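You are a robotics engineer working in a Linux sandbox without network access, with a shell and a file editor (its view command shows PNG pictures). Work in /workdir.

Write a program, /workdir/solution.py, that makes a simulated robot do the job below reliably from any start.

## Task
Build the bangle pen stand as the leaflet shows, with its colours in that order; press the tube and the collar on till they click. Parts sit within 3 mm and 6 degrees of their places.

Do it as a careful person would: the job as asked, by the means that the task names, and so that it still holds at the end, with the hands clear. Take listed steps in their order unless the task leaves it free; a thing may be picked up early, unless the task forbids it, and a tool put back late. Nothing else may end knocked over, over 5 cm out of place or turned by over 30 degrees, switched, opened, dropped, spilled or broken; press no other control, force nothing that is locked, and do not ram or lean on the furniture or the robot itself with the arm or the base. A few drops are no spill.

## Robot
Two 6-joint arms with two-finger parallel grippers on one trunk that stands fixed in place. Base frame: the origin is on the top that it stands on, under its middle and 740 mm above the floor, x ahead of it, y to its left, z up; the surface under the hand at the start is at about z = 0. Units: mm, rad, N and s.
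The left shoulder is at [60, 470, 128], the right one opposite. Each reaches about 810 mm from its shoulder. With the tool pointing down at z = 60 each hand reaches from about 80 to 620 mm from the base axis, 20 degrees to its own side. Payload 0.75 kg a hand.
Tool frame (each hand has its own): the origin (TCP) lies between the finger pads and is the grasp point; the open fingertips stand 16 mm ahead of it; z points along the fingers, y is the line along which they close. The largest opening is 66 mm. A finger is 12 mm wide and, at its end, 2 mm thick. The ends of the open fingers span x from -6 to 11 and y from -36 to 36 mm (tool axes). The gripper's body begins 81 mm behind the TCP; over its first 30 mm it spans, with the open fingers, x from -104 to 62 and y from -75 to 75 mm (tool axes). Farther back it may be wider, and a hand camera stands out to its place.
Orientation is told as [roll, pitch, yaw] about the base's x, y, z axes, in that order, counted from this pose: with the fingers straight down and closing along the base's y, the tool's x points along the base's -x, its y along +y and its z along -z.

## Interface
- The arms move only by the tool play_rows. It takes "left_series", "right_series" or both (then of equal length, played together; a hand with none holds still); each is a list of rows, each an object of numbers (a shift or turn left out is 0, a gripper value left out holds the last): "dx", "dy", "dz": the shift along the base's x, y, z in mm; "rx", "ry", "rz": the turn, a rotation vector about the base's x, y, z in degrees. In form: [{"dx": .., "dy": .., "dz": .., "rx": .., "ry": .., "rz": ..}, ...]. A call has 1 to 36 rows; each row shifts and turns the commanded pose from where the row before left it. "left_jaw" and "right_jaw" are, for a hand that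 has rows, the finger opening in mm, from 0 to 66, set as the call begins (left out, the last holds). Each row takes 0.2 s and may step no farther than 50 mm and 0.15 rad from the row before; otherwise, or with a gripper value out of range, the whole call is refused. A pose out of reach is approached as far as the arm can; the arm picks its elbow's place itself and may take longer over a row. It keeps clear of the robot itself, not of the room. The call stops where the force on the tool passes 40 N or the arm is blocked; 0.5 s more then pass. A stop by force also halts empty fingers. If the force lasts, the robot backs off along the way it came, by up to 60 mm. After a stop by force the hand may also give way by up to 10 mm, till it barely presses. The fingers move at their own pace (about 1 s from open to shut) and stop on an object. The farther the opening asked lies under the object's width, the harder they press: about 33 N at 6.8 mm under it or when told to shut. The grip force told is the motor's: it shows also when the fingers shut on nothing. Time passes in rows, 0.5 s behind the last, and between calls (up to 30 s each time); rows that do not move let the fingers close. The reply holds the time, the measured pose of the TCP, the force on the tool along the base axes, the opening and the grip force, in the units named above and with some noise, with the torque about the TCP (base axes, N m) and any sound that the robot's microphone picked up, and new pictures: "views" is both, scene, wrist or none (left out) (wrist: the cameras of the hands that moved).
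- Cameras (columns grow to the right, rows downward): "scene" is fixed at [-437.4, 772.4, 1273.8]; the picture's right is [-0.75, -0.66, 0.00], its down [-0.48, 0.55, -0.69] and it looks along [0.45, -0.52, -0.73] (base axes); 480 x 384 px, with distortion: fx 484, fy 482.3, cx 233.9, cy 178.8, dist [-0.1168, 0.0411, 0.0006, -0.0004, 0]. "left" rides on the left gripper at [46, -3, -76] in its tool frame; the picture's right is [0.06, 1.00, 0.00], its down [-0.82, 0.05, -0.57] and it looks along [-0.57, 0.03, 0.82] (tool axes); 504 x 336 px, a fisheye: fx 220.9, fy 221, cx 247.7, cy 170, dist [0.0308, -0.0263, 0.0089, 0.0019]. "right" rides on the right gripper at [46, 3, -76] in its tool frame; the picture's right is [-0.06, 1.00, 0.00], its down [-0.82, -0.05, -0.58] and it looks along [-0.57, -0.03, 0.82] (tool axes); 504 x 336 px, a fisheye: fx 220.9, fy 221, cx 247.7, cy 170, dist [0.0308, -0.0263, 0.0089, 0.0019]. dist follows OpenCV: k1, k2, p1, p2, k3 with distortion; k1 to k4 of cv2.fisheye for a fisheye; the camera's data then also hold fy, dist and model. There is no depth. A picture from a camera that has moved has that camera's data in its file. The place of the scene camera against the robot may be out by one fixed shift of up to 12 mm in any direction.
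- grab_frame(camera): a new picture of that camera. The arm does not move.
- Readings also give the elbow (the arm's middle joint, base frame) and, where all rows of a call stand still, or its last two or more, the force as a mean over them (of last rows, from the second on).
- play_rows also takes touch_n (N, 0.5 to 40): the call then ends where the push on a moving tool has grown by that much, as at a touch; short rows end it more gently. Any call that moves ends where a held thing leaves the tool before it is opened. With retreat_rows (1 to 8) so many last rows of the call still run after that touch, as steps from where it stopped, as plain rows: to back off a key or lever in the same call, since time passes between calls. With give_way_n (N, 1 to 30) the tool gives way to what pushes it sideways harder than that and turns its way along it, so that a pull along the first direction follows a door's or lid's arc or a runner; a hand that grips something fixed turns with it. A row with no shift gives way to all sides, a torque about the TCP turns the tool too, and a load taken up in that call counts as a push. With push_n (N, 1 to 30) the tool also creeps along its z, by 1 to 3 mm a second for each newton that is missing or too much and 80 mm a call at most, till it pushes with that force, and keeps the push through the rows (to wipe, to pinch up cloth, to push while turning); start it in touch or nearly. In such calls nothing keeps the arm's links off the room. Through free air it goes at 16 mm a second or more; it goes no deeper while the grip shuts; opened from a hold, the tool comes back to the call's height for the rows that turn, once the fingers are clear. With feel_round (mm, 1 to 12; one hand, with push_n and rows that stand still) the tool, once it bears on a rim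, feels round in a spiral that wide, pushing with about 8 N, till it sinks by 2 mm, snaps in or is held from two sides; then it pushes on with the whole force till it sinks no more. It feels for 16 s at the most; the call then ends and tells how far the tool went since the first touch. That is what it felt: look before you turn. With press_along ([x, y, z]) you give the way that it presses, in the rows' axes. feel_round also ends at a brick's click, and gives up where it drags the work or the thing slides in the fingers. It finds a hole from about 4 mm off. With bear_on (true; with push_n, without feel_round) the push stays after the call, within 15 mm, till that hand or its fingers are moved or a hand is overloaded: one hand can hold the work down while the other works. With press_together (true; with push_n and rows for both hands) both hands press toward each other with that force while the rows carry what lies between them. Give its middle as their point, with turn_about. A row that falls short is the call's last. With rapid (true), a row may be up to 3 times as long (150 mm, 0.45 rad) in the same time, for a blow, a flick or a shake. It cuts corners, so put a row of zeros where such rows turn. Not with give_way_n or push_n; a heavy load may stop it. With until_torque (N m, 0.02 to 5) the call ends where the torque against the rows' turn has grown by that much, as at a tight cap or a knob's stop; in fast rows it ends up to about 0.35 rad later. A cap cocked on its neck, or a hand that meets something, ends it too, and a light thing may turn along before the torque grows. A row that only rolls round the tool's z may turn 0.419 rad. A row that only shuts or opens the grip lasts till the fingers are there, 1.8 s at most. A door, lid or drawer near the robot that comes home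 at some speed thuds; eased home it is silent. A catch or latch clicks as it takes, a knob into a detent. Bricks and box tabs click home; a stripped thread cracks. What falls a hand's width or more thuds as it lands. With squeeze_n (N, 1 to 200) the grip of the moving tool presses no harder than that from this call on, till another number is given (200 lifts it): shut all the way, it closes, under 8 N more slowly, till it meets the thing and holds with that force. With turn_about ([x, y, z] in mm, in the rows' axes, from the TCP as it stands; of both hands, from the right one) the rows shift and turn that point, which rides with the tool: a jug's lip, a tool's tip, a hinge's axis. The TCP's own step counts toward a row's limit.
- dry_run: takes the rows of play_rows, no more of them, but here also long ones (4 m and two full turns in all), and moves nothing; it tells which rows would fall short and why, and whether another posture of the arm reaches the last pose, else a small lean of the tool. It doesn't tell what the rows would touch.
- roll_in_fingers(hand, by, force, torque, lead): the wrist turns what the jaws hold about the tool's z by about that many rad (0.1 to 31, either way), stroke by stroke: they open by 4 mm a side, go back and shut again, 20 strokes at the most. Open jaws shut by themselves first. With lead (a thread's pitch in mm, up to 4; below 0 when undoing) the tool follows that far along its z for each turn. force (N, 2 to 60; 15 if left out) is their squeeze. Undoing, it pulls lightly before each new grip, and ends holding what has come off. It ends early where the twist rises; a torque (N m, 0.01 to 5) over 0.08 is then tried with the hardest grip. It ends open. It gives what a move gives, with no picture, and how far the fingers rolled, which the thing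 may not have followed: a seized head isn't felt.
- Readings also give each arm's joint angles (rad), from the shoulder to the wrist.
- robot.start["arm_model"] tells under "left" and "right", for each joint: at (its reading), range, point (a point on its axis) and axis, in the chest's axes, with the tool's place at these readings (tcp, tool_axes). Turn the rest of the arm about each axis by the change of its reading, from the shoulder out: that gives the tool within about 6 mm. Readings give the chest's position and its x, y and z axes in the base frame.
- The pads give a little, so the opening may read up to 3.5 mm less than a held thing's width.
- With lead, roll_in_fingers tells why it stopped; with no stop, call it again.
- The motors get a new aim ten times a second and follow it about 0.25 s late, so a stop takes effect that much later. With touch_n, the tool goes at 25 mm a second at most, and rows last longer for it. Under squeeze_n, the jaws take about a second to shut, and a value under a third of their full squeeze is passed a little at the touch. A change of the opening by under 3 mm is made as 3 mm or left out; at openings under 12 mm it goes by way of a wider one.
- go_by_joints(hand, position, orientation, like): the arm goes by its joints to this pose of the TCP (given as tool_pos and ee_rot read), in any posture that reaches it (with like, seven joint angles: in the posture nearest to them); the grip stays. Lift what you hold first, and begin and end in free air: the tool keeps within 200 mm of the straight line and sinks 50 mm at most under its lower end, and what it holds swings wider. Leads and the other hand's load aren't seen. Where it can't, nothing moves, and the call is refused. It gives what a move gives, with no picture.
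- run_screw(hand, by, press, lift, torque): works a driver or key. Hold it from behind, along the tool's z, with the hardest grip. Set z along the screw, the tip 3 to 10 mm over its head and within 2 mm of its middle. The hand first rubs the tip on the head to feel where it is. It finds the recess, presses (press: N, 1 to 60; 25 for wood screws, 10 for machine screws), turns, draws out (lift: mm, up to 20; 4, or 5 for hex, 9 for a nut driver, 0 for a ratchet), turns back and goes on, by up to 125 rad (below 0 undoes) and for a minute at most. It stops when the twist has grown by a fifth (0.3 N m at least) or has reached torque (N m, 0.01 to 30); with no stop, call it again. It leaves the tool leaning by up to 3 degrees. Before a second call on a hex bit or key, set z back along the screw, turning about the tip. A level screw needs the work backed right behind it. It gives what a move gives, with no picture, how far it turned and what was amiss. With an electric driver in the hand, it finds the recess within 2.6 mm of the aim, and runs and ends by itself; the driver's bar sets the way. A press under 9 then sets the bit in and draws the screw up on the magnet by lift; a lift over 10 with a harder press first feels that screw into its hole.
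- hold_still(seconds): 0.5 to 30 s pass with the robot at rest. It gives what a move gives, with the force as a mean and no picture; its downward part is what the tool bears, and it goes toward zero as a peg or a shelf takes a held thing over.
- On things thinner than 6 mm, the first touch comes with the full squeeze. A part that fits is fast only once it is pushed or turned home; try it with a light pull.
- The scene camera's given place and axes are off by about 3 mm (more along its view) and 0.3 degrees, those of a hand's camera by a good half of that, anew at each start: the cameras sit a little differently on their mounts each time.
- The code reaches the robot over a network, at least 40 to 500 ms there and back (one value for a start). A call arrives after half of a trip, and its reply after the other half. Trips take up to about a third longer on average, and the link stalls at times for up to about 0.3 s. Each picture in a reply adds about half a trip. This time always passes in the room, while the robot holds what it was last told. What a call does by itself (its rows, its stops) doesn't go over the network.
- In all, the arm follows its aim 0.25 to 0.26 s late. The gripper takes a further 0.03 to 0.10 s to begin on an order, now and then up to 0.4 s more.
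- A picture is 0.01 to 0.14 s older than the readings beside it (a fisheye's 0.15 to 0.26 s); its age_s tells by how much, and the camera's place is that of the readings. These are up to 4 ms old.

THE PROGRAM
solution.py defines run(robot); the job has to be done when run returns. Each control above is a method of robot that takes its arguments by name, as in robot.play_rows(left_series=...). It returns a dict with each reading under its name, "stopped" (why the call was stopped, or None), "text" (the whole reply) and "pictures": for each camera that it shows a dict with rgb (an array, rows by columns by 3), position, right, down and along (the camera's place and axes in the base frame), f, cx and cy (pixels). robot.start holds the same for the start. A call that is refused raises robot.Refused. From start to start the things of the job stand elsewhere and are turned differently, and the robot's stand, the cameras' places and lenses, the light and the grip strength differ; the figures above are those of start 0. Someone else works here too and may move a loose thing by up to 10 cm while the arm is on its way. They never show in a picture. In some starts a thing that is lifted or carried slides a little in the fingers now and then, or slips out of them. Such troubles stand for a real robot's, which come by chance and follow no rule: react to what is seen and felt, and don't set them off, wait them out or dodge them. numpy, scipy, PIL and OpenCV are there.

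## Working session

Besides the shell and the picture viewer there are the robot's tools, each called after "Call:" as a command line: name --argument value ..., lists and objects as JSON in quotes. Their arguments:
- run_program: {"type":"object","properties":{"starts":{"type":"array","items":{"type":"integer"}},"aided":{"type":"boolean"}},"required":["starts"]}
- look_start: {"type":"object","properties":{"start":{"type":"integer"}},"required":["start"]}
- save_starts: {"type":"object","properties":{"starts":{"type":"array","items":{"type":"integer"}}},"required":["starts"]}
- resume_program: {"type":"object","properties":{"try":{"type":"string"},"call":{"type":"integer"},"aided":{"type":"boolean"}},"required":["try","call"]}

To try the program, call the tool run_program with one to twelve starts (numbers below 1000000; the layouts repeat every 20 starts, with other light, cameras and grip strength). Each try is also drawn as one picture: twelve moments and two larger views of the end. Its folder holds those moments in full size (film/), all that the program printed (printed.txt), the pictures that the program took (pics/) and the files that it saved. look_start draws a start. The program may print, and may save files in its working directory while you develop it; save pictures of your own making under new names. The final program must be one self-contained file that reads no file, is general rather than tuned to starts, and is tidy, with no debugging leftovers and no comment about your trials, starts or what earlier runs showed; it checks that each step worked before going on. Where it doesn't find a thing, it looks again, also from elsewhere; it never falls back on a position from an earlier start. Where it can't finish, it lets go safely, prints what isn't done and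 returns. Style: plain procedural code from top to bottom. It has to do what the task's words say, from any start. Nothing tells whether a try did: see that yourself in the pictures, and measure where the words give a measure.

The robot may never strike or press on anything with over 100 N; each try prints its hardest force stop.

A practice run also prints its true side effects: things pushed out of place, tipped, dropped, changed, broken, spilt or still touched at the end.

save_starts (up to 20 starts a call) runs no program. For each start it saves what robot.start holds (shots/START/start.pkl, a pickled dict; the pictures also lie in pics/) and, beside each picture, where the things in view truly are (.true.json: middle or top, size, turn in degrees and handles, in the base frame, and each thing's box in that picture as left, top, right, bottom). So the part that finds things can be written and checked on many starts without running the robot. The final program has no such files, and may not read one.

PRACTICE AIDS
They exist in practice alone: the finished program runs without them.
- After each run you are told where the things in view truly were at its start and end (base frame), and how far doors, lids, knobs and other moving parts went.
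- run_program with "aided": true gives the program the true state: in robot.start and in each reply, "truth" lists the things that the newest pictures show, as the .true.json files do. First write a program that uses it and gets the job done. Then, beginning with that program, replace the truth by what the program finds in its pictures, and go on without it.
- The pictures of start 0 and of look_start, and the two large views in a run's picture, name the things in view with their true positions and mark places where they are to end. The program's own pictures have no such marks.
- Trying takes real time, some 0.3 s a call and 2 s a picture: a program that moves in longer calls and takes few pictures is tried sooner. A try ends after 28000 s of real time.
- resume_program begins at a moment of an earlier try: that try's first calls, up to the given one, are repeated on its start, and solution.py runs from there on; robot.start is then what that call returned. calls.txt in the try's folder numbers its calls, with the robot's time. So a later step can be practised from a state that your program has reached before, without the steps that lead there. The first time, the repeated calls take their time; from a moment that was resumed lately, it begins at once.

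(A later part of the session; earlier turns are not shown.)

View /workdir/m.png

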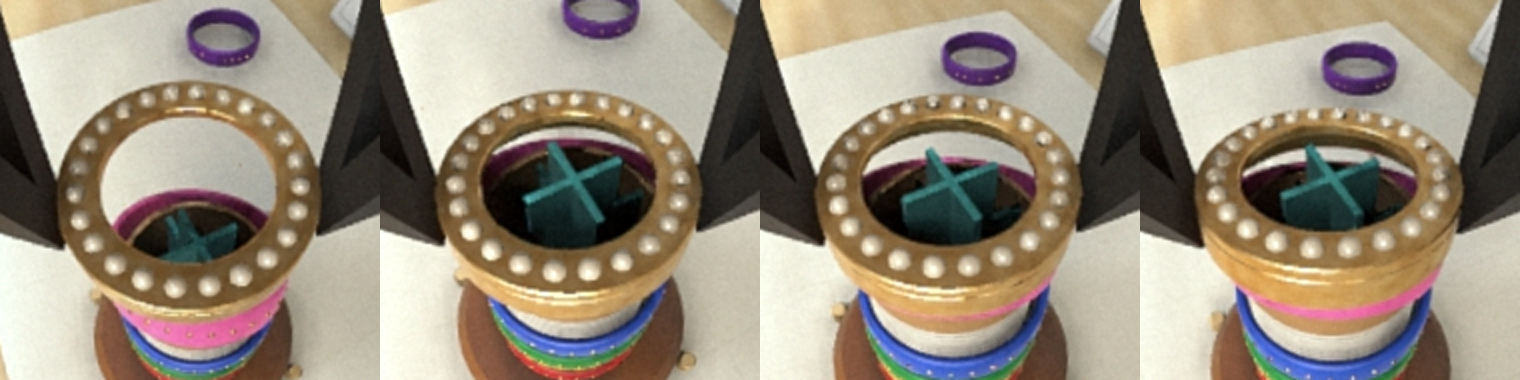

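```bash
cd /workdir && ls && wc -l src/p*.py && cat src/p7*.py
```

```text
dev
m.png
m2.png
pics
runs
shots
solution.py
src
src_v1
src_v2
src_v3
src_v4
start0
  143 src/p0_head.py
  115 src/p1_camera.py
  176 src/p2_shapes.py
  355 src/p3_find.py
  193 src/p4_motion.py
  271 src/p5_plan.py
  146 src/p6_steps.py
  228 src/p7_handle.py
   85 src/p8_run.py
 1712 total


# ---------------------------------------------------------------- handling the parts

def forget(w, name):
    """Drops a part from the known ones, keeping only where to look for it first."""
    w.mark_of.pop(name, None)
    if name in w.parts:
        w.last_seen[name] = w.parts.pop(name)[0]


def close_on(w, side, name, pose, grip, way, resting=np.eye(3)):
    """Closes in on a part at `pose` and shuts the fingers on it; `resting` is how it may be set down with this grip."""
    if opening_for(name) < WIDE:
        set_jaw(w, side, opening_for(name))
    if glide(w, side, compose(pose, grip), way=way, size=6) > 5:
        raise Trouble(f'something stops the fingers short of the {name}')
    opening = set_jaw(w, side, 0, squeeze_n=SQUEEZE[name])
    width = 1 if name == 'divider' else 2 * SIZES[name][0] - 1
    if abs(opening - width) > 4 or w.reply[side + '_grip_force'] < 2:
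        raise Trouble(f'the fingers have missed the {name}')
    position, axes = compose(inverse(true_pose(w, side)), pose)
    w.held[side] = SimpleNamespace(name=name, pose=(position * [1, 0, 1], axes), resting=resting)


def let_go(w, side, way, distance):
    """Takes the strain off the arm, opens the fingers and draws the hand back against the way it came."""
    relax(w, side)
    set_jaw(w, side, opening_for(w.held.pop(side).name))
    straight(w, side, backed(true_pose(w, side), way, distance))


def reach_for(w, side, name, planned, grip, way):
    """Brings the open hand up to a loose part, looking twice on the way.

    Gives the part's pose, or None if it has moved or the arm can't get there.
    """
    w.parts[name] = planned
    w.tried.append(compose(planned, grip))
    park(w, other(side))
    if not can_reach(w, side, backed(w.tried[-1], way, HOVER), w.tried[-1]):
        return None
    travel(w, side, backed(w.tried[-1], way, HOVER), rest=2, jaw=WIDE)
    for distance in (22, None):
        scene = observe(w, side)[1]
        fit = refit(w, scene, name)
        if not fit:
            forget(w, name)
            find(w, [scene], name)
            return None
        pose = grounded(w, name, aligned(fit.pose, planned) if name in ROUND_PARTS else fit.pose)
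        if norm(pose[0] - planned[0]) > 8 or norm(rotvec(pose[1] @ planned[1].T)) > .2:
            note_part(w, name, pose)
            return None
        if distance:
            straight(w, side, backed(compose(pose, grip), way, distance), rest=2)
    return pose


def hand_over(w, giver):
    """Offers the held part top first, and takes it with the other hand."""
    taker, name = other(giver), w.held[giver].name
    part, grip = plan_handover(w, giver)
    travel(w, giver, compose(part, inverse(w.held[giver].pose)), rest=2)
    measure_held(w, giver)
    part = held_part(w, giver)[1]
    way = -part[1][:, 2]
    travel(w, taker, backed(compose(part, grip), way, HOVER), rest=2, jaw=WIDE)
    for distance in (30, None):
        fit = best_fit([observe(w, taker)[0]], name, [part], [3, 3, 3, .02, .02, .02], .6, 45)
        if fit and norm(fit.pose[0] - part[0]) < 10 and angle(fit.pose[1][:, 2], -way) < .1:
            part, way = fit.pose, -fit.pose[1][:, 2]
        if distance:
            straight(w, taker, backed(compose(part, grip), way, distance), rest=2)
    close_on(w, taker, name, part, grip, way)
    let_go(w, giver, true_pose(w, giver)[1][:, 2], 55)
    measure_held(w, taker)
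    park(w, giver)
    return taker


def make_room(w, name):
    """Sets the loose part that crowds this one most down elsewhere. Tells whether there is such a part."""
    points = part_points(name, w.parts[name])
    gaps = [(gap_to(points, near, pose), near) for near, pose in w.parts.items() if near not in w.built + [name, SPARE]]
    gap, nearest = min(gaps, default=(np.inf, None))
    if gap < 35:
        set_down(w, pick_up(w, nearest, may_clear=False))
    return gap < 35


def pick_up(w, name, may_clear=True):
    """Takes a loose part, and gives the arm that then holds it by its top."""
    for _ in range(12):
        if name not in w.parts:
            search(w, name, w.last_seen.get(name, w.parts['foot'][0]))
        w.parts[name] = grounded(w, name, w.parts[name])
        by_top = is_upright(w.parts[name]) or name in ROUND_PARTS
        try:
            pose, side, grip = plan_top_grasp(w, name) if by_top else plan_side_grasp(w, name)
        except Trouble:
            if may_clear and make_room(w, name):
                continue
            raise
        way = compose(pose, grip)[1][:, 2] if name == 'divider' else -Z
        way = -pose[1][:, 2] if is_upright(pose) or is_caught(w, pose) else way
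        pose = reach_for(w, side, name, pose, grip, way)
        if pose:
            close_on(w, side, name, pose, grip, way, np.eye(3) if by_top else pose[1])
            forget(w, name)
            straight(w, side, raised(true_pose(w, side), HOVER), rest=2)
            held, gripped = w.held[side], w.held[side].pose
            pic = measure_held(w, side)['whole']
            if name == 'collar' and not shows_pearls(pic, held_part(w, side)[1]):
                held.pose, held.resting, by_top = turned_over(gripped), DOWN, False
            return side if by_top else hand_over(w, side)
    raise Trouble(f'the {name} cannot be taken')


def bring_above(w, side):
    """Takes the held part upright above the stand, and gives its turn about the stand's axis."""
    held = w.held[side]
    cost, turn = plan_placing(w, side, held.name, inverse(held.pose))
    if cost >= 100:
        raise Trouble(f'the {held.name} is held awkwardly')
    travel(w, side, compose(over_foot(w, ABOVE[held.name], turn), inverse(held.pose)), rest=2)
    return turn


def put_on(w, side, name):
    """Lowers the held part into its place on the stand, and lets go."""
    held, turn = w.held[side], bring_above(w, side)

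    def tilt():
        return angle(held_part(w, side)[1][1][:, 2], Z)

    def tool_for(height):
        return compose((np.r_[centre, height], rot(Z * turn)), inverse(held.pose))

    def lower_to(height, size):
        glide(w, side, tool_for(height), held.pose[0] - SIZES[name][1] * held.pose[1][:, 2], size=size)

    for attempt in range(8):
        centre = stand_axis(w, measure_held(w, side))
        if tilt() > .25:
            turn = bring_above(w, side)
            continue
        if norm(rotvec(tool_for(0)[1] @ true_pose(w, side)[1].T)) > .025:
            straight(w, side, tool_for(ENTRY[name] + 17), rest=2)
        lower_to(ENTRY[name] + 10, 6)
        centre = stand_axis(w, measure_held(w, side))
        if tilt() > .05 and attempt < 2:
            continue
        lower_to(max(ENTRY[name] - 10, SEAT[name]), 4)
        measure_held(w, side)
        height = held_part(w, side)[1][0][2]
        if w.clicked or (height < ENTRY[name] - 3.5 and tilt() < .2):
            break
        straight(w, side, raised(true_pose(w, side), ENTRY[name] + 18 - height), rest=2)
    else:
        raise Trouble(f'the {name} does not go on')
    centre = w.parts['foot'][0][:2]
    glide(w, side, tool_for(SEAT[name] + 8), size=12)
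    glide(w, side, tool_for(SEAT[name] - .5))
    if name == 'divider':
        let_go(w, side, rot(Z * turn) @ unit(X - 3 * Z), 50)
    else:
        let_go(w, side, -Z, ABOVE[name] - SEAT[name])


def press_home(w, name):
    """Presses the tube or the collar with the fingertips, harder and harder, till it clicks."""
    depth, opening = PRESS_GRIP[name]
    options = [(plan_placing(w, side, name, end_grip(name, lean, depth)), side, lean)
               for side in SIDES for lean in np.radians([0, 7, 14])]
    (_, turn), side, lean = min(options, key=lambda option: option[0][0] + 25 * option[2])
    grip = end_grip(name, lean, depth)
    park(w, other(side))
    travel(w, side, compose(over_foot(w, ABOVE[name], turn), grip), rest=2, jaw=WIDE)
    pose = compose((np.r_[stand_axis(w, observe(w, side)[1]), SEAT[name]], rot(Z * turn)), grip)
    set_jaw(w, side, opening, squeeze_n=200)
    glide(w, side, raised(pose, -2))
    for force in (8, 16, 24, 32):
        height = miss(w, side, pose, 16 * Z)[2]
        if w.clicked or height < -8 or press(w, side, raised(pose, height), force):
            break
    relax(w, side)
    if name == 'tube':
        set_jaw(w, side, 6)
    straight(w, side, raised(pose, 45))


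def lift_to(w, side, height):
    """Lifts the tool straight up to some height, or as far as the arm gets."""
    pose = true_pose(w, side)
    for up in np.arange(height - pose[0][2], 5, -15):
        if strain_at(w, side, raised(pose, up)) < np.inf:
            straight(w, side, raised(pose, up))
            break


def set_down(w, side):
    """Puts the held part on a free place of the board."""
    held = w.held[side]
    part = plan_setting_down(w, side)
    pose = compose(part, inverse(held.pose))
    lift_to(w, side, 200)
    travel(w, side, raised(pose, HOVER), rest=2)
    glide(w, side, pose)
    note_part(w, held.name, part)
    let_go(w, side, -Z, HOVER)


def free_hands(w):
    """After a mishap: sets down what a hand still holds, opens the fingers and lifts them clear."""
    for side in sorted(SIDES, key=lambda side: side in w.held):
        if side in w.held:
            name, pose = held_part(w, side)
            w.last_seen[name] = pose[0]
            try:
                if fit_held(w, side, look(w, side)) and name == 'divider' or feels_part(w, side):
                    set_down(w, side)
            except Trouble as trouble:
                print(f'{name}: {trouble}')
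            w.held.pop(side, None)
        if w.arms[side].opening < WIDE - 3:
            set_jaw(w, side, WIDE)
        lift_to(w, side, 160)
```

```bash
cd /workdir && cat src/p8*.py
```

```text
# ---------------------------------------------------------------- the job

def view_stand(w, side):
    """A picture of the stand from aslant."""
    toward = unit((w.parts['foot'][0] - shoulder(side)) * [1, 1, 0])
    pose = over_foot(w, 160)[0] - 70 * toward, aim(np.arctan2(toward[1], toward[0]), .1)
    park(w, other(side))
    travel(w, side, pose, rest=2, jaw=WIDE)
    return observe(w, side)


def is_in_place(w, side, name):
    """Looks whether a part sits in its place on the stand."""
    pic, scene = view_stand(w, side)
    seat = np.r_[stand_axis(w, scene), SEAT[name]], np.eye(3)
    if name in BANGLES:
        bands = [facing(pic, seat, 28, heights, .2) for heights in ((1, 4, 7), (17, 20))]
        colours = [seen_at(pic, colour_map(pic, name), band) for band in bands]
        there, above = (colour.sum() / max(len(colour), 1) for colour in colours)
        return there > max(.35, above)
    fit = fit_part([pic], name, seat, [2, 2, 4, .03, .03, .1], (6, 3, 2), DIVIDER_TOP if name == 'divider' else None)
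    return fit.match > .45 and norm(fit.pose[0] - seat[0]) < 7 and angle(fit.pose[1][:, 2], Z) < .12


def put_in_place(w, name):
    """Takes a part to its place once, and tells whether it is there afterwards."""
    side = 'left' if w.parts['foot'][0][1] > 0 else 'right'
    try:
        side = pick_up(w, name)
        put_on(w, side, name)
    except Trouble as trouble:
        print(f'{name}: {trouble}')
        forget(w, name)
        free_hands(w)
    return is_in_place(w, side, name) or is_in_place(w, other(side), name)


def add_part(w, name):
    """Gets a part into its place, beginning afresh when that goes wrong, and presses it home if it has to click."""
    w.clicked, w.tried = False, []
    for _ in range(ATTEMPTS):
        if put_in_place(w, name):
            break
        w.tumbled.add(name)
    else:
        raise Trouble(f'the {name} is not in its place')
    forget(w, name)
    w.parts[name] = over_foot(w, SEAT[name])
    w.built.append(name)
    if name in PRESS_GRIP:
        for _ in range(4):
            if not w.clicked:
                press_home(w, name)
        if not w.clicked:
            raise Trouble(f'the {name} has not clicked')


def withdraw(w):
    """Lets go of whatever is held, and takes both hands away from the work."""
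    try:
        free_hands(w)
        for side in SIDES if 'foot' in w.parts else ():
            park(w, side)
    except (Trouble, w.robot.Refused) as trouble:
        print(f'The hands stay where they are: {trouble}.')
        for side in SIDES:
            set_jaw(w, side, WIDE)


def run(robot):
    w = SimpleNamespace(robot=robot, reply=robot.start, arms={side: new_arm(side, robot.start) for side in SIDES},
                        pics=[], marks=[], mark_of={}, parts={}, last_seen={}, tried=[], held={}, built=['foot'],
                        tumbled=set(), clicked=False)
    todo = ['tube'] + BANGLES + ['divider', 'collar']
    try:
        survey(w)
        while todo:
            add_part(w, todo[0])
            todo.pop(0)
        print('The pen stand is built.')
    except (Trouble, robot.Refused) as trouble:
        print(f'Stopped: {trouble}. Not done: {", ".join(todo)}.')
    withdraw(w)
```

```bash
cd /workdir && cat src/p0*.py src/p1*.py src/p2*.py
```

```text
"""Builds the bangle pen stand: tube onto the foot, five bangles, divider, pearl collar.

The hand cameras find the parts. The same pictures calibrate the arms, whose readings are some degrees off.
All lengths are in mm and all angles in rad. A pose is (position, matrix of axes) in the base frame.
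"""
import itertools
from types import SimpleNamespace

import cv2
import numpy as np
from scipy.spatial.transform import Rotation

BANGLES = ['red', 'yellow', 'green', 'blue', 'pink']  # the leaflet's order, from the bottom up
SPARE = 'purple'
SIDES = {'left': 1, 'right': -1}
X, Y, Z = np.eye(3)
DOWN = np.diag([-1., 1, -1])
ORIGIN = np.zeros(3), np.eye(3)
BOARD_TOP = 12
HOVER = 50
ATTEMPTS = 6

# Heights of a part's middle: in its place, where it meets its narrow fit on the way down, and clear above the stand.
SEAT = {'tube': 70., **{name: 35.5 + 15 * k for k, name in enumerate(BANGLES)}, 'divider': 84., 'collar': 110.5}
ENTRY = {'tube': 80., **dict.fromkeys(BANGLES, 119.5), 'divider': 158., 'collar': 117.5}
ABOVE = {'tube': 102., **dict.fromkeys(BANGLES, 141.), 'divider': 177., 'collar': 152.}
# How far above a part's middle the fingertips hold it, and with what force (N). The card tube bears little.
GRIP_DEPTH = {'tube': 22, **dict.fromkeys(BANGLES, -2), 'divider': 33, 'collar': -1}
SQUEEZE = {'tube': 8, **dict.fromkeys(BANGLES, 15), 'divider': 15, 'collar': 15}
# The parts that click: how far above their middle the fingertips are when they press, and at what opening.
PRESS_GRIP = {'tube': (28, 22), 'collar': (5.5, 46)}


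class Trouble(Exception):
    """A step has not worked."""


# ---------------------------------------------------------------- geometry

def rot(vector):
    return cv2.Rodrigues(np.array(vector, float))[0]


def rotvec(matrix):
    return Rotation.from_matrix(matrix).as_rotvec()


def norm(vector):
    return np.linalg.norm(vector, axis=-1)


def unit(vector):
    return vector / (norm(vector)[..., None] + 1e-12)


def angle(a, b):
    return np.arccos(np.clip(unit(a) @ unit(b), -1, 1))


def compose(a, b):
    return a[0] + a[1] @ b[0], a[1] @ b[1]


def inverse(a):
    return -a[1].T @ a[0], a[1].T


def turned_over(pose):
    return pose[0], pose[1] @ DOWN


def aligned(pose, like):
    """A round part's pose, with its face and its turn about its own axis as near as can be to those of `like`."""
    old, new = like[1][:, 2], pose[1][:, 2] * np.sign(pose[1][:, 2] @ like[1][:, 2])
    return pose[0], rot(unit(np.cross(old, new)) * angle(old, new)) @ like[1]


def is_upright(pose):
    return pose[1][2, 2] > .7


# ---------------------------------------------------------------- arm

JOINT_LOW = np.array([-3.05, -1.81, .04, -3.05, -1.83, -3.05])
JOINT_HIGH = np.array([3.05, 1.22, 3.10, 3.05, 2.19, 3.05])
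UPPER_ARM = np.array([59.5, 0, 300])
FOREARM, HAND = 300, 200


def shoulder(side):
    return np.array([60, 470 * SIDES[side], 128.])


def chain(side, q):
    """Tool pose at joint angles q, and a point on and the direction of each joint's axis."""
    s = -SIDES[side]
    base = rot(Z * s * q[0])
    fore = base @ rot(Y * (q[1] + q[2]))
    rolled = fore @ rot(Z * s * q[3])
    tool = rolled @ rot(Y * q[4]) @ rot(Z * s * q[5])
    top = shoulder(side)
    elbow = top + base @ rot(Y * q[1]) @ UPPER_ARM
    wrist = elbow + FOREARM * fore[:, 2]
    points = np.array([top, top, elbow, wrist, wrist, wrist])
    axes = np.array([s * Z, base[:, 1], base[:, 1], s * fore[:, 2], rolled[:, 1], s * tool[:, 2]])
    return (wrist + HAND * tool[:, 2], tool), points, axes


def forward(side, q):
    return chain(side, q)[0]


def joints_for(side, pose):
    """Joint angles for a tool pose, with the elbow up and the wrist bent forward; None if out of reach."""
    s = -SIDES[side]
    wrist = pose[0] - HAND * pose[1][:, 2] - shoulder(side)
    upper, span = norm(UPPER_ARM), norm(wrist)
    if not 60 < span < upper + FOREARM:
        return None
    heading = np.arctan2(wrist[1], wrist[0])
    slope = np.arctan2(np.hypot(wrist[0], wrist[1]), wrist[2])
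    lean = slope - np.arccos((upper ** 2 + span ** 2 - FOREARM ** 2) / (2 * upper * span))
    pitch = slope + np.arccos((FOREARM ** 2 + span ** 2 - upper ** 2) / (2 * FOREARM * span))
    lean -= np.arctan2(UPPER_ARM[0], UPPER_ARM[2])
    m = (rot(Z * heading) @ rot(Y * pitch)).T @ pose[1]
    return np.array([s * heading, lean, pitch - lean, s * np.arctan2(m[1, 2], m[0, 2]),
                     np.arccos(np.clip(m[2, 2], -1, 1)), s * np.arctan2(m[2, 1], -m[2, 0])])


def read_pose(reply, side):
    turn = Rotation.from_euler('xyz', reply[side + '_ee_rot']).as_matrix()
    return np.array(reply[side + '_tool_pos'], float), turn @ DOWN


def read_joints(reply, side):
    """Joint angles from the tool's pose, or from the joints' own readings where the arm is nearly stretched."""
    q = joints_for(side, read_pose(reply, side))
    return np.delete(reply[side + '_joint angles'], 2) if q is None or q[2] < .4 else q


def aim(heading, lean=0., roll=0.):
    """Tool axes with the fingers leaning from straight down toward a heading, rolled about themselves."""
    return rot(Z * heading) @ rot(-Y * lean) @ rot(Z * roll) @ DOWN


# ---------------------------------------------------------------- pictures

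# Hue, its spread and least saturation.
COLOURS = {'red': (358, 11, .42), 'yellow': (44, 9, .58), 'green': (132, 22, .3), 'blue': (228, 16, .35),
           'pink': (328, 13, .3), 'purple': (276, 18, .3), 'divider': (178, 16, .3), 'collar': (34, 14, .25),
           'foot': (20, 14, .3), 'tube': (30, 12, .25)}
# What a finger hides from its camera, and three of its edges; y counts from the finger's pad.
FINGER_OUTLINE = np.array([(12, 60, -75), (22, 30, -56), (25, 28, -43), (7, 36, -16), (6.5, 1, 18), (5.5, -1.2, 18),
                           (-6, -1.2, 18), (-31, 5, -49), (-31, 5, -56), (-16, 4, -66), (-16, 4, -85)])
FINGER_EDGES = np.array([[(14.44, 14.91, -14), (8.33, 2.19, 16)], [(5.38, 0, 16), (-4, 0, 16)],
                         [(-1.35, -.05, 16), (-21.8, 5.67, -40)]])


def project(lens, points):
    """Pixels of points given in the frame of a fisheye camera."""
    k = lens['dist']
    radius = np.hypot(points[..., 0], points[..., 1]) + 1e-9
    t = np.minimum(np.arctan2(radius, points[..., 2]), 1.5)
    s = t * t
    scale = t * (1 + s * (k[0] + s * (k[1] + s * (k[2] + s * k[3])))) / radius
    return np.stack([lens['cx'] + lens['f'] * scale * points[..., 0],
                     lens['cy'] + lens['fy'] * scale * points[..., 1]], -1)


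def pixels(pic, points):
    return project(pic['lens'], (points - pic['pose'][0]) @ pic['pose'][1])


def sample(image, uv):
    flat = uv.reshape(-1, uv.shape[-2], 2).astype(np.float32)
    values = cv2.remap(image, flat[..., 0], flat[..., 1], cv2.INTER_LINEAR, borderValue=0)
    return values.reshape(uv.shape[:-1] + image.shape[2:])


def ramp(value, low, high):
    return np.clip((value - low) / (high - low), 0, 1).astype(np.float32)


def white_of(colours, usual):
    """The tint of a picture's pale pixels. Pale wood would mislead it, so it stays near the camera's usual tint."""
    high, low = colours.max(1), colours.min(1)
    pale = colours[(high - low < .27 * high) & (high > 90) & (high < 250)]
    white = np.median(pale / pale.mean(1, keepdims=True), 0) if len(pale) > 300 else np.ones(3, np.float32)
    return white if usual is None else np.clip(white, usual - .025, usual + .025)


def read_picture(w, side, reply):
    """A hand camera's picture, with the joint angles, the camera's mount and the pixels that show the scene."""
    raw = reply['pictures'][side]
    tool = read_pose(reply, side)
    u, _, v = np.linalg.svd(np.array([raw['right'], raw['down'], raw['along']]).T)
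    pic = {'side': side, 'lens': {key: raw[key] for key in ('f', 'fy', 'cx', 'cy', 'dist')},
           'mount': compose(inverse(tool), (np.array(raw['position'], float), u @ v)),
           'q': read_joints(reply, side), 'opening': reply[side + '_width'], 'rgb': raw['rgb'].astype(np.float32)}
    rows, cols = raw['rgb'].shape[:2]
    free = np.zeros((rows, cols), np.float32)
    cv2.circle(free, (int(raw['cx']), int(raw['cy'])), 242, 1, -1)
    free[:2] = free[-14:] = free[:, :2] = free[:, -2:] = 0
    finger = np.linspace(FINGER_OUTLINE[:-1], FINGER_OUTLINE[1:], 8, axis=1).reshape(-1, 3)
    for sign in (1, -1):
        points = (finger + Y * pic['opening'] / 2) * [1, sign, 1]
        uv = project(pic['lens'], (points - pic['mount'][0] - w.arms[side].camera_shift) @ pic['mount'][1])
        border = cols / 2 + sign * cols
        polygon = np.vstack([uv, (uv[-1, 0], 2 * rows), (border, 2 * rows), (border, uv[0, 1])])
        cv2.fillPoly(free, [polygon.round().astype(np.int32)], 0)
    pic['white'] = white_of(pic['rgb'][free > 0], w.arms[side].white)
    smooth = cv2.GaussianBlur(pic['rgb'], (0, 0), .6)
    unclipped = smooth * (1 + .25 * ramp(smooth, 248, 255) * ramp(smooth[..., 1:2], 230, 210))
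    hue, saturation, value = cv2.split(cv2.cvtColor(unclipped / pic['white'], cv2.COLOR_RGB2HSV))
    pic['hue'], pic['saturation'] = (hue / 2).round().astype(np.uint8), saturation * ramp(value, 15, 30)
    pic['free'], pic['maps'], pic['sightings'] = free, {}, []
    pic['pose'] = camera_pose(w, pic)
    return pic


def darkness(rgb):
    return -np.log(rgb.mean(2) + 10)


def colour_map(pic, name):
    """How much each pixel has the colour of a part, from 0 to 1."""
    if name not in pic['maps']:
        hue, spread, least = COLOURS[name]
        away = ((2 * np.arange(256, dtype=np.float32) - hue + 180) % 360 - 180) / spread
        likeness = np.exp(-.5 * np.minimum(away ** 4, 30))
        pic['maps'][name] = cv2.LUT(pic['hue'], likeness) * ramp(pic['saturation'], least - .1, least + .1)
    return pic['maps'][name]


def edge_pixels(lens, points, tangents, outward):
    """Pixels of edge points (camera frame) and the edge's outward normals in the picture."""
    uv = project(lens, points)
    normals = unit(project(lens, points + .1 * tangents) - uv)[:, ::-1] * [1, -1]
    return uv, normals * np.sign(((project(lens, points + .1 * outward) - uv) * normals).sum(1))[:, None]


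def seek_edges(rgb, free, inner, uv, normals, reach, floor):
    """Seeks along each normal for a sharp edge with the map `inner` on its inner side.

    Gives the offset, a score, and whether the place is in view. An edge without that colour scores up to `floor`.
    """
    steps = np.arange(-reach - 2.5, reach + 2.6, .5)
    lines = uv[:, None] + steps[None, :, None] * normals[:, None]
    profile, clear, colour = sample(rgb, lines), sample(free, lines) > .99, sample(inner, lines)
    slope = norm(profile[:, 2:] - profile[:, :-2])
    sharpest = (slope[:, 4:-4] >= slope[:, 3:-5]) & (slope[:, 4:-4] > slope[:, 5:-3])
    agrees = np.maximum(np.maximum(colour[:, 2:-8], colour[:, 3:-7]) - colour[:, 10:], np.reshape(floor, (-1, 1)))
    score = ramp(slope[:, 4:-4], 2, 22) * sharpest * agrees * clear[:, :-10] * clear[:, 10:]
    score = score * np.exp(-.5 * (steps[5:-5] / reach) ** 2)
    i, k = np.arange(len(uv)), score.argmax(1)
    a, b, c = slope[i, k + 3], slope[i, k + 4], slope[i, k + 5]
    offset = steps[k + 5] + np.clip(.25 * (a - c) / np.minimum(a - 2 * b + c, -1e-6), -.5, .5)
    return offset, score[i, k], clear[:, len(steps) // 2 - 4] & clear[:, len(steps) // 2 + 4]


# ---------------------------------------------------------------- shapes of the parts, and their fit to pictures

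def circle(radius, height, count=48):
    a = (np.arange(count) + .5) * 2 * np.pi / count
    return np.c_[radius * np.cos(a), radius * np.sin(a), np.full(count, height)], np.c_[-np.sin(a), np.cos(a), 0 * a]


def turned_shape(profile, rims=None, barrel=None, marks=()):
    """A solid of revolution with a profile of (radius, height) points.

    `rims` are the corners that make its outline, `barrel` is a plain side (radius, from, to) and
    `marks` are circles (radius, height, way) where the part's colour ends toward that way along the axis.
    """
    profile = np.array(profile, float)
    grid = np.zeros((1800, 600), np.uint8)
    cv2.fillPoly(grid, [np.round((profile + [0, 60]) * 160).astype(np.int32)], 1, shift=4)

    def inside(points):
        radius = np.minimum(np.hypot(points[..., 0], points[..., 1]) * 10 + .5, 599).astype(int)
        return grid[np.clip(points[..., 2] * 10 + 600.5, 0, 1799).astype(int), radius] > 0

    circles = [circle(*corner) for corner in (profile if rims is None else rims)]
    sections = np.stack([circle(*corner, 24)[0] for corner in profile], 1)
    return {'points': np.vstack([c[0] for c in circles]), 'tangents': np.vstack([c[1] for c in circles]),
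            'inside': inside, 'size': norm(profile).max(), 'barrel': barrel, 'marks': marks,
            'pieces': np.hstack([sections, np.roll(sections, 1, 0)])}


def divider_shape(lowest=-50):
    """A cross of four vanes that are narrower at the top, with its edges above some height."""
    corners = np.array([(2, -46), (21.2, -46), (21.2, 24), (12, 24), (12, 46), (2, 46)])
    points, tangents = [], []
    for a, b in zip(corners, corners[1:]):
        for r, z in np.linspace(a, b, int(norm(b - a) / 6) + 4)[1:-1]:
            for quarter, face in itertools.product(range(4), (1, -1)) if z > lowest else ():
                turn = rot(Z * quarter * np.pi / 2)
                points.append(turn @ [r, face, z])
                tangents.append(turn @ unit(np.array([b[0] - a[0], 0, b[1] - a[1]])))

    def inside(p):
        x, y, z = abs(p[..., 0]), abs(p[..., 1]), p[..., 2]
        return (np.minimum(x, y) < 1) & (abs(z) < 46) & (np.maximum(x, y) < np.where(z < 24, 21.2, 12))

    vane = np.array([(r, face, z) for r, z in corners for face in (1, -1)])
    return {'points': np.array(points), 'tangents': np.array(tangents), 'inside': inside, 'size': 52,
            'barrel': None, 'marks': (), 'pieces': np.array([vane @ rot(Z * k * np.pi / 2) for k in range(4)])}


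FOOT_RIMS = [(50, -12.7), (50, -2.3), (46.3, 2.3)]
SHAPES = dict.fromkeys(BANGLES + [SPARE], turned_shape([(26, -6.6), (28.9, -6.6), (28.9, 6.6), (26, 6.6)]))
COLLAR_RIMS = [(29.4, -5), (29.4, 5.3), (19.3, 5.3), (19.3, 2.4)]
SHAPES['collar'] = turned_shape(COLLAR_RIMS + [(24.5, 2.4), (24.5, -5)], rims=COLLAR_RIMS)
SHAPES['foot'] = turned_shape([(0, -13)] + FOOT_RIMS + [(22, 2.5), (22, 11), (20, 13), (0, 13)], rims=FOOT_RIMS)
TUBE_RIMS = [(24.5, -42), (24.5, 42), (22.5, 42)]
SHAPES['tube'] = turned_shape([(22.5, -42)] + TUBE_RIMS, rims=TUBE_RIMS, barrel=(24.5, -38, 30),
                              marks=[(24.5, 34, -1), (24.5, -42, 1)])
SHAPES['divider'] = divider_shape()
DIVIDER_TOP = divider_shape(20)


def outline(shape, eye):
    """Edges seen from `eye` (in the part's frame): points, tangents, outward directions, least colour scores."""
    points, tangents = shape['points'], shape['tangents']
    floors = np.full(len(points), .15 if shape['barrel'] is None else .6)
    if shape['barrel'] is not None and np.hypot(*eye[:2]) > shape['barrel'][0] + 1:
        radius, low, high = shape['barrel']
        count = int(min(16, 2 + 36 * np.sqrt(eye[:2] @ eye[:2] - radius ** 2) / norm(eye)))
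        for sign in (1, -1):
            a = np.arctan2(eye[1], eye[0]) + sign * np.arccos(radius / np.hypot(*eye[:2]))
            line = np.linspace(low, high, count)[:, None] * Z + [radius * np.cos(a), radius * np.sin(a), 0]
            points, tangents = np.vstack([points, line]), np.vstack([tangents, np.tile(Z, (count, 1))])
            floors = np.r_[floors, np.ones(count)]
    sight = unit(points - eye)
    outward = unit(np.cross(sight, tangents))
    steps = np.arange(-shape['size'], shape['size'], .7) - (points * sight).sum(1)[:, None]
    rays = points[:, None] + steps[..., None] * sight[:, None]
    hits = [shape['inside'](rays + sign * .35 * outward[:, None]).any(1) for sign in (1, -1)]
    keep = hits[0] != hits[1]
    edges = [(points[keep], tangents[keep], np.where(hits[0][:, None], -outward, outward)[keep], floors[keep])]
    for radius, height, way in shape['marks']:
        points, tangents = circle(radius, height)
        keep = (unit(eye - points) * points * [1, 1, 0]).sum(1) > .03 * radius
        if not (keep[:, None] & (norm(points[:, None] - edges[0][0]) < .01)).any():
            edges.append((points[keep], tangents[keep], np.tile(Z * way, (keep.sum(), 1)), np.full(keep.sum(), .15)))
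    if shape['barrel'] is not None and 60 < eye[2] < 180:
        points, tangents = circle(22.5, 42)
        keep = points @ unit(eye * [1, 1, 0]) > 0
        edges.append((points[keep], tangents[keep], points[keep] * [1, 1, 0] / 22.5, np.full(keep.sum(), .6)))
    return [np.concatenate(column) for column in zip(*edges)]


def fit_part(pics, name, pose, slack, reaches=(5, 3, 2), shape=None):
    """Fits a part's outline to the edges in some pictures, starting at `pose`.

    `slack` is how far the pose may be off: three shifts and three turns, along the base's axes.
    Gives the pose, the share of the outline that is in view, and the share of that which lies on edges.
    """
    position, axes = pose
    bias, weights = 0., 1 / np.r_[slack, .3] ** 2
    for reach in reaches:
        found, total, shown = [], 1, 0
        for pic in pics:
            local = compose(inverse(pic['pose']), (position, axes))
            points, tangents, outward, floors = outline(shape or SHAPES[name], inverse(local)[0])
            total += len(points)
            if len(points) and local[0][2] > .2 * norm(local[0]):
                uv, normals = edge_pixels(pic['lens'], points @ local[1].T + local[0], tangents @ local[1].T,
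                                          outward @ local[1].T)
                colour = colour_map(pic, name)
                offset, score, seen = seek_edges(pic['rgb'], pic['free'], colour, uv, normals, reach, floors)
                shown += seen.sum()
                edges, k = uv + offset[:, None] * normals, seen & (score > .08)
                found.append((pic, points[k], edges[k], normals[k], np.minimum(2 * score[k], 1)))
        if sum(len(item[1]) for item in found) < 14:
            return SimpleNamespace(pose=pose, view=shown / total, match=0., count=0)
        trust = np.concatenate([item[4] for item in found])
        for _ in range(4):
            errors, slopes = [], []
            for pic, points, uv, normals, _ in found:
                arms = points @ axes.T
                along = (pixels(pic, arms + position + np.r_[[[0, 0, 0]], np.eye(3) / 100][:, None]) * normals).sum(2)
                errors.append(along[0] - (uv * normals).sum(1) + bias)
                slope = (along[1:] - along[0]).T * 100
                slopes.append(np.c_[slope, np.cross(arms, slope), np.ones(len(arms))])
            error, slope = np.concatenate(errors), np.vstack(slopes)
            weighted = slope.T * 4 * trust / (1 + (4 * error / reach) ** 2)
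            away = np.r_[position - pose[0], rotvec(axes @ pose[1].T), bias]
            change = -np.linalg.solve(weighted @ slope + np.diag(weights), weighted @ error + weights * away)
            position, axes, bias = position + change[:3], rot(change[3:6]) @ axes, bias + change[6]
    count = (trust * (abs(error) < .8)).sum()
    return SimpleNamespace(pose=(position, axes), view=shown / total, match=count / max(shown, 1), count=count)


def hidden(pic, parts):
    """A picture without the pixels that some parts (pairs of name and pose) cover. It keeps the whole one, too."""
    covered = np.zeros(pic['free'].shape, np.uint8)
    for name, (position, axes) in parts:
        for uv in pixels(pic, SHAPES[name]['pieces'] @ axes.T + position):
            cv2.fillConvexPoly(covered, cv2.convexHull(uv.round().astype(np.int32)), 1)
    return dict(pic, free=pic['free'] * (1 - cv2.dilate(covered, np.ones((3, 3)))), plan=[None], whole=pic)


def facing(pic, pose, radius, heights, least=.3):
    """Points on the side of a round part that is turned toward the camera."""
    points = np.vstack([circle(radius, height)[0] for height in heights])
    eye = compose(inverse(pose), pic['pose'])[0]
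    return points[(unit(eye - points) * points * [1, 1, 0]).sum(1) > least * radius] @ pose[1].T + pose[0]


def seen_at(pic, image, points):
    """The values of an image at those of some points that the picture shows."""
    uv = pixels(pic, np.vstack([points, pic['pose'][0]]))[None]
    return sample(image, uv)[0, :-1][sample(pic['free'], uv)[0, :-1] > .99]


def tube_likeness(pic, pose):
    """Whether a picture shows the brown band, the pale barrel and the brown inside where a pose puts them."""
    eye = compose(inverse(pose), pic['pose'])[0]
    band = facing(pic, pose, 24.5, (37, 39), .05 if eye[2] > 0 else .25)
    places = [facing(pic, pose, 24.5, (-34, -20, -5), .05), band]
    places += [np.vstack([circle(radius, end, 12)[0] for radius in (8, 16)]) @ pose[1].T + pose[0] for end in (-42, 42)
               if unit(eye - end * Z)[2] * np.sign(end) > .25]
    colours = [seen_at(pic, pic['rgb'], points) for points in places]
    if min(len(colour) for colour in colours[:2]) < 4:
        return .5
    barrel, *browns = (np.median(colour, 0) + 1 for colour in colours if len(colour) > 3)
    warmth = min(np.log(brown[0] / brown[2] * barrel[2] / barrel[0]) for brown in browns)
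    return ramp(warmth, .1, .33) * ramp(browns[0][0] / barrel[0], .35, .6)


def shows_pearls(pic, pose):
    """Whether the collar's upper face is the one with the 24 pearls: its colour then changes that often all round."""
    colours = sample(pic['rgb'], pixels(pic, circle(24.3, 6, 128)[0] @ pose[1].T + pose[0])[None])[0] + 10
    return norm(np.fft.rfft(np.log(colours[:, 0] / colours[:, 2]))[22:27]) / 64 > .08
```

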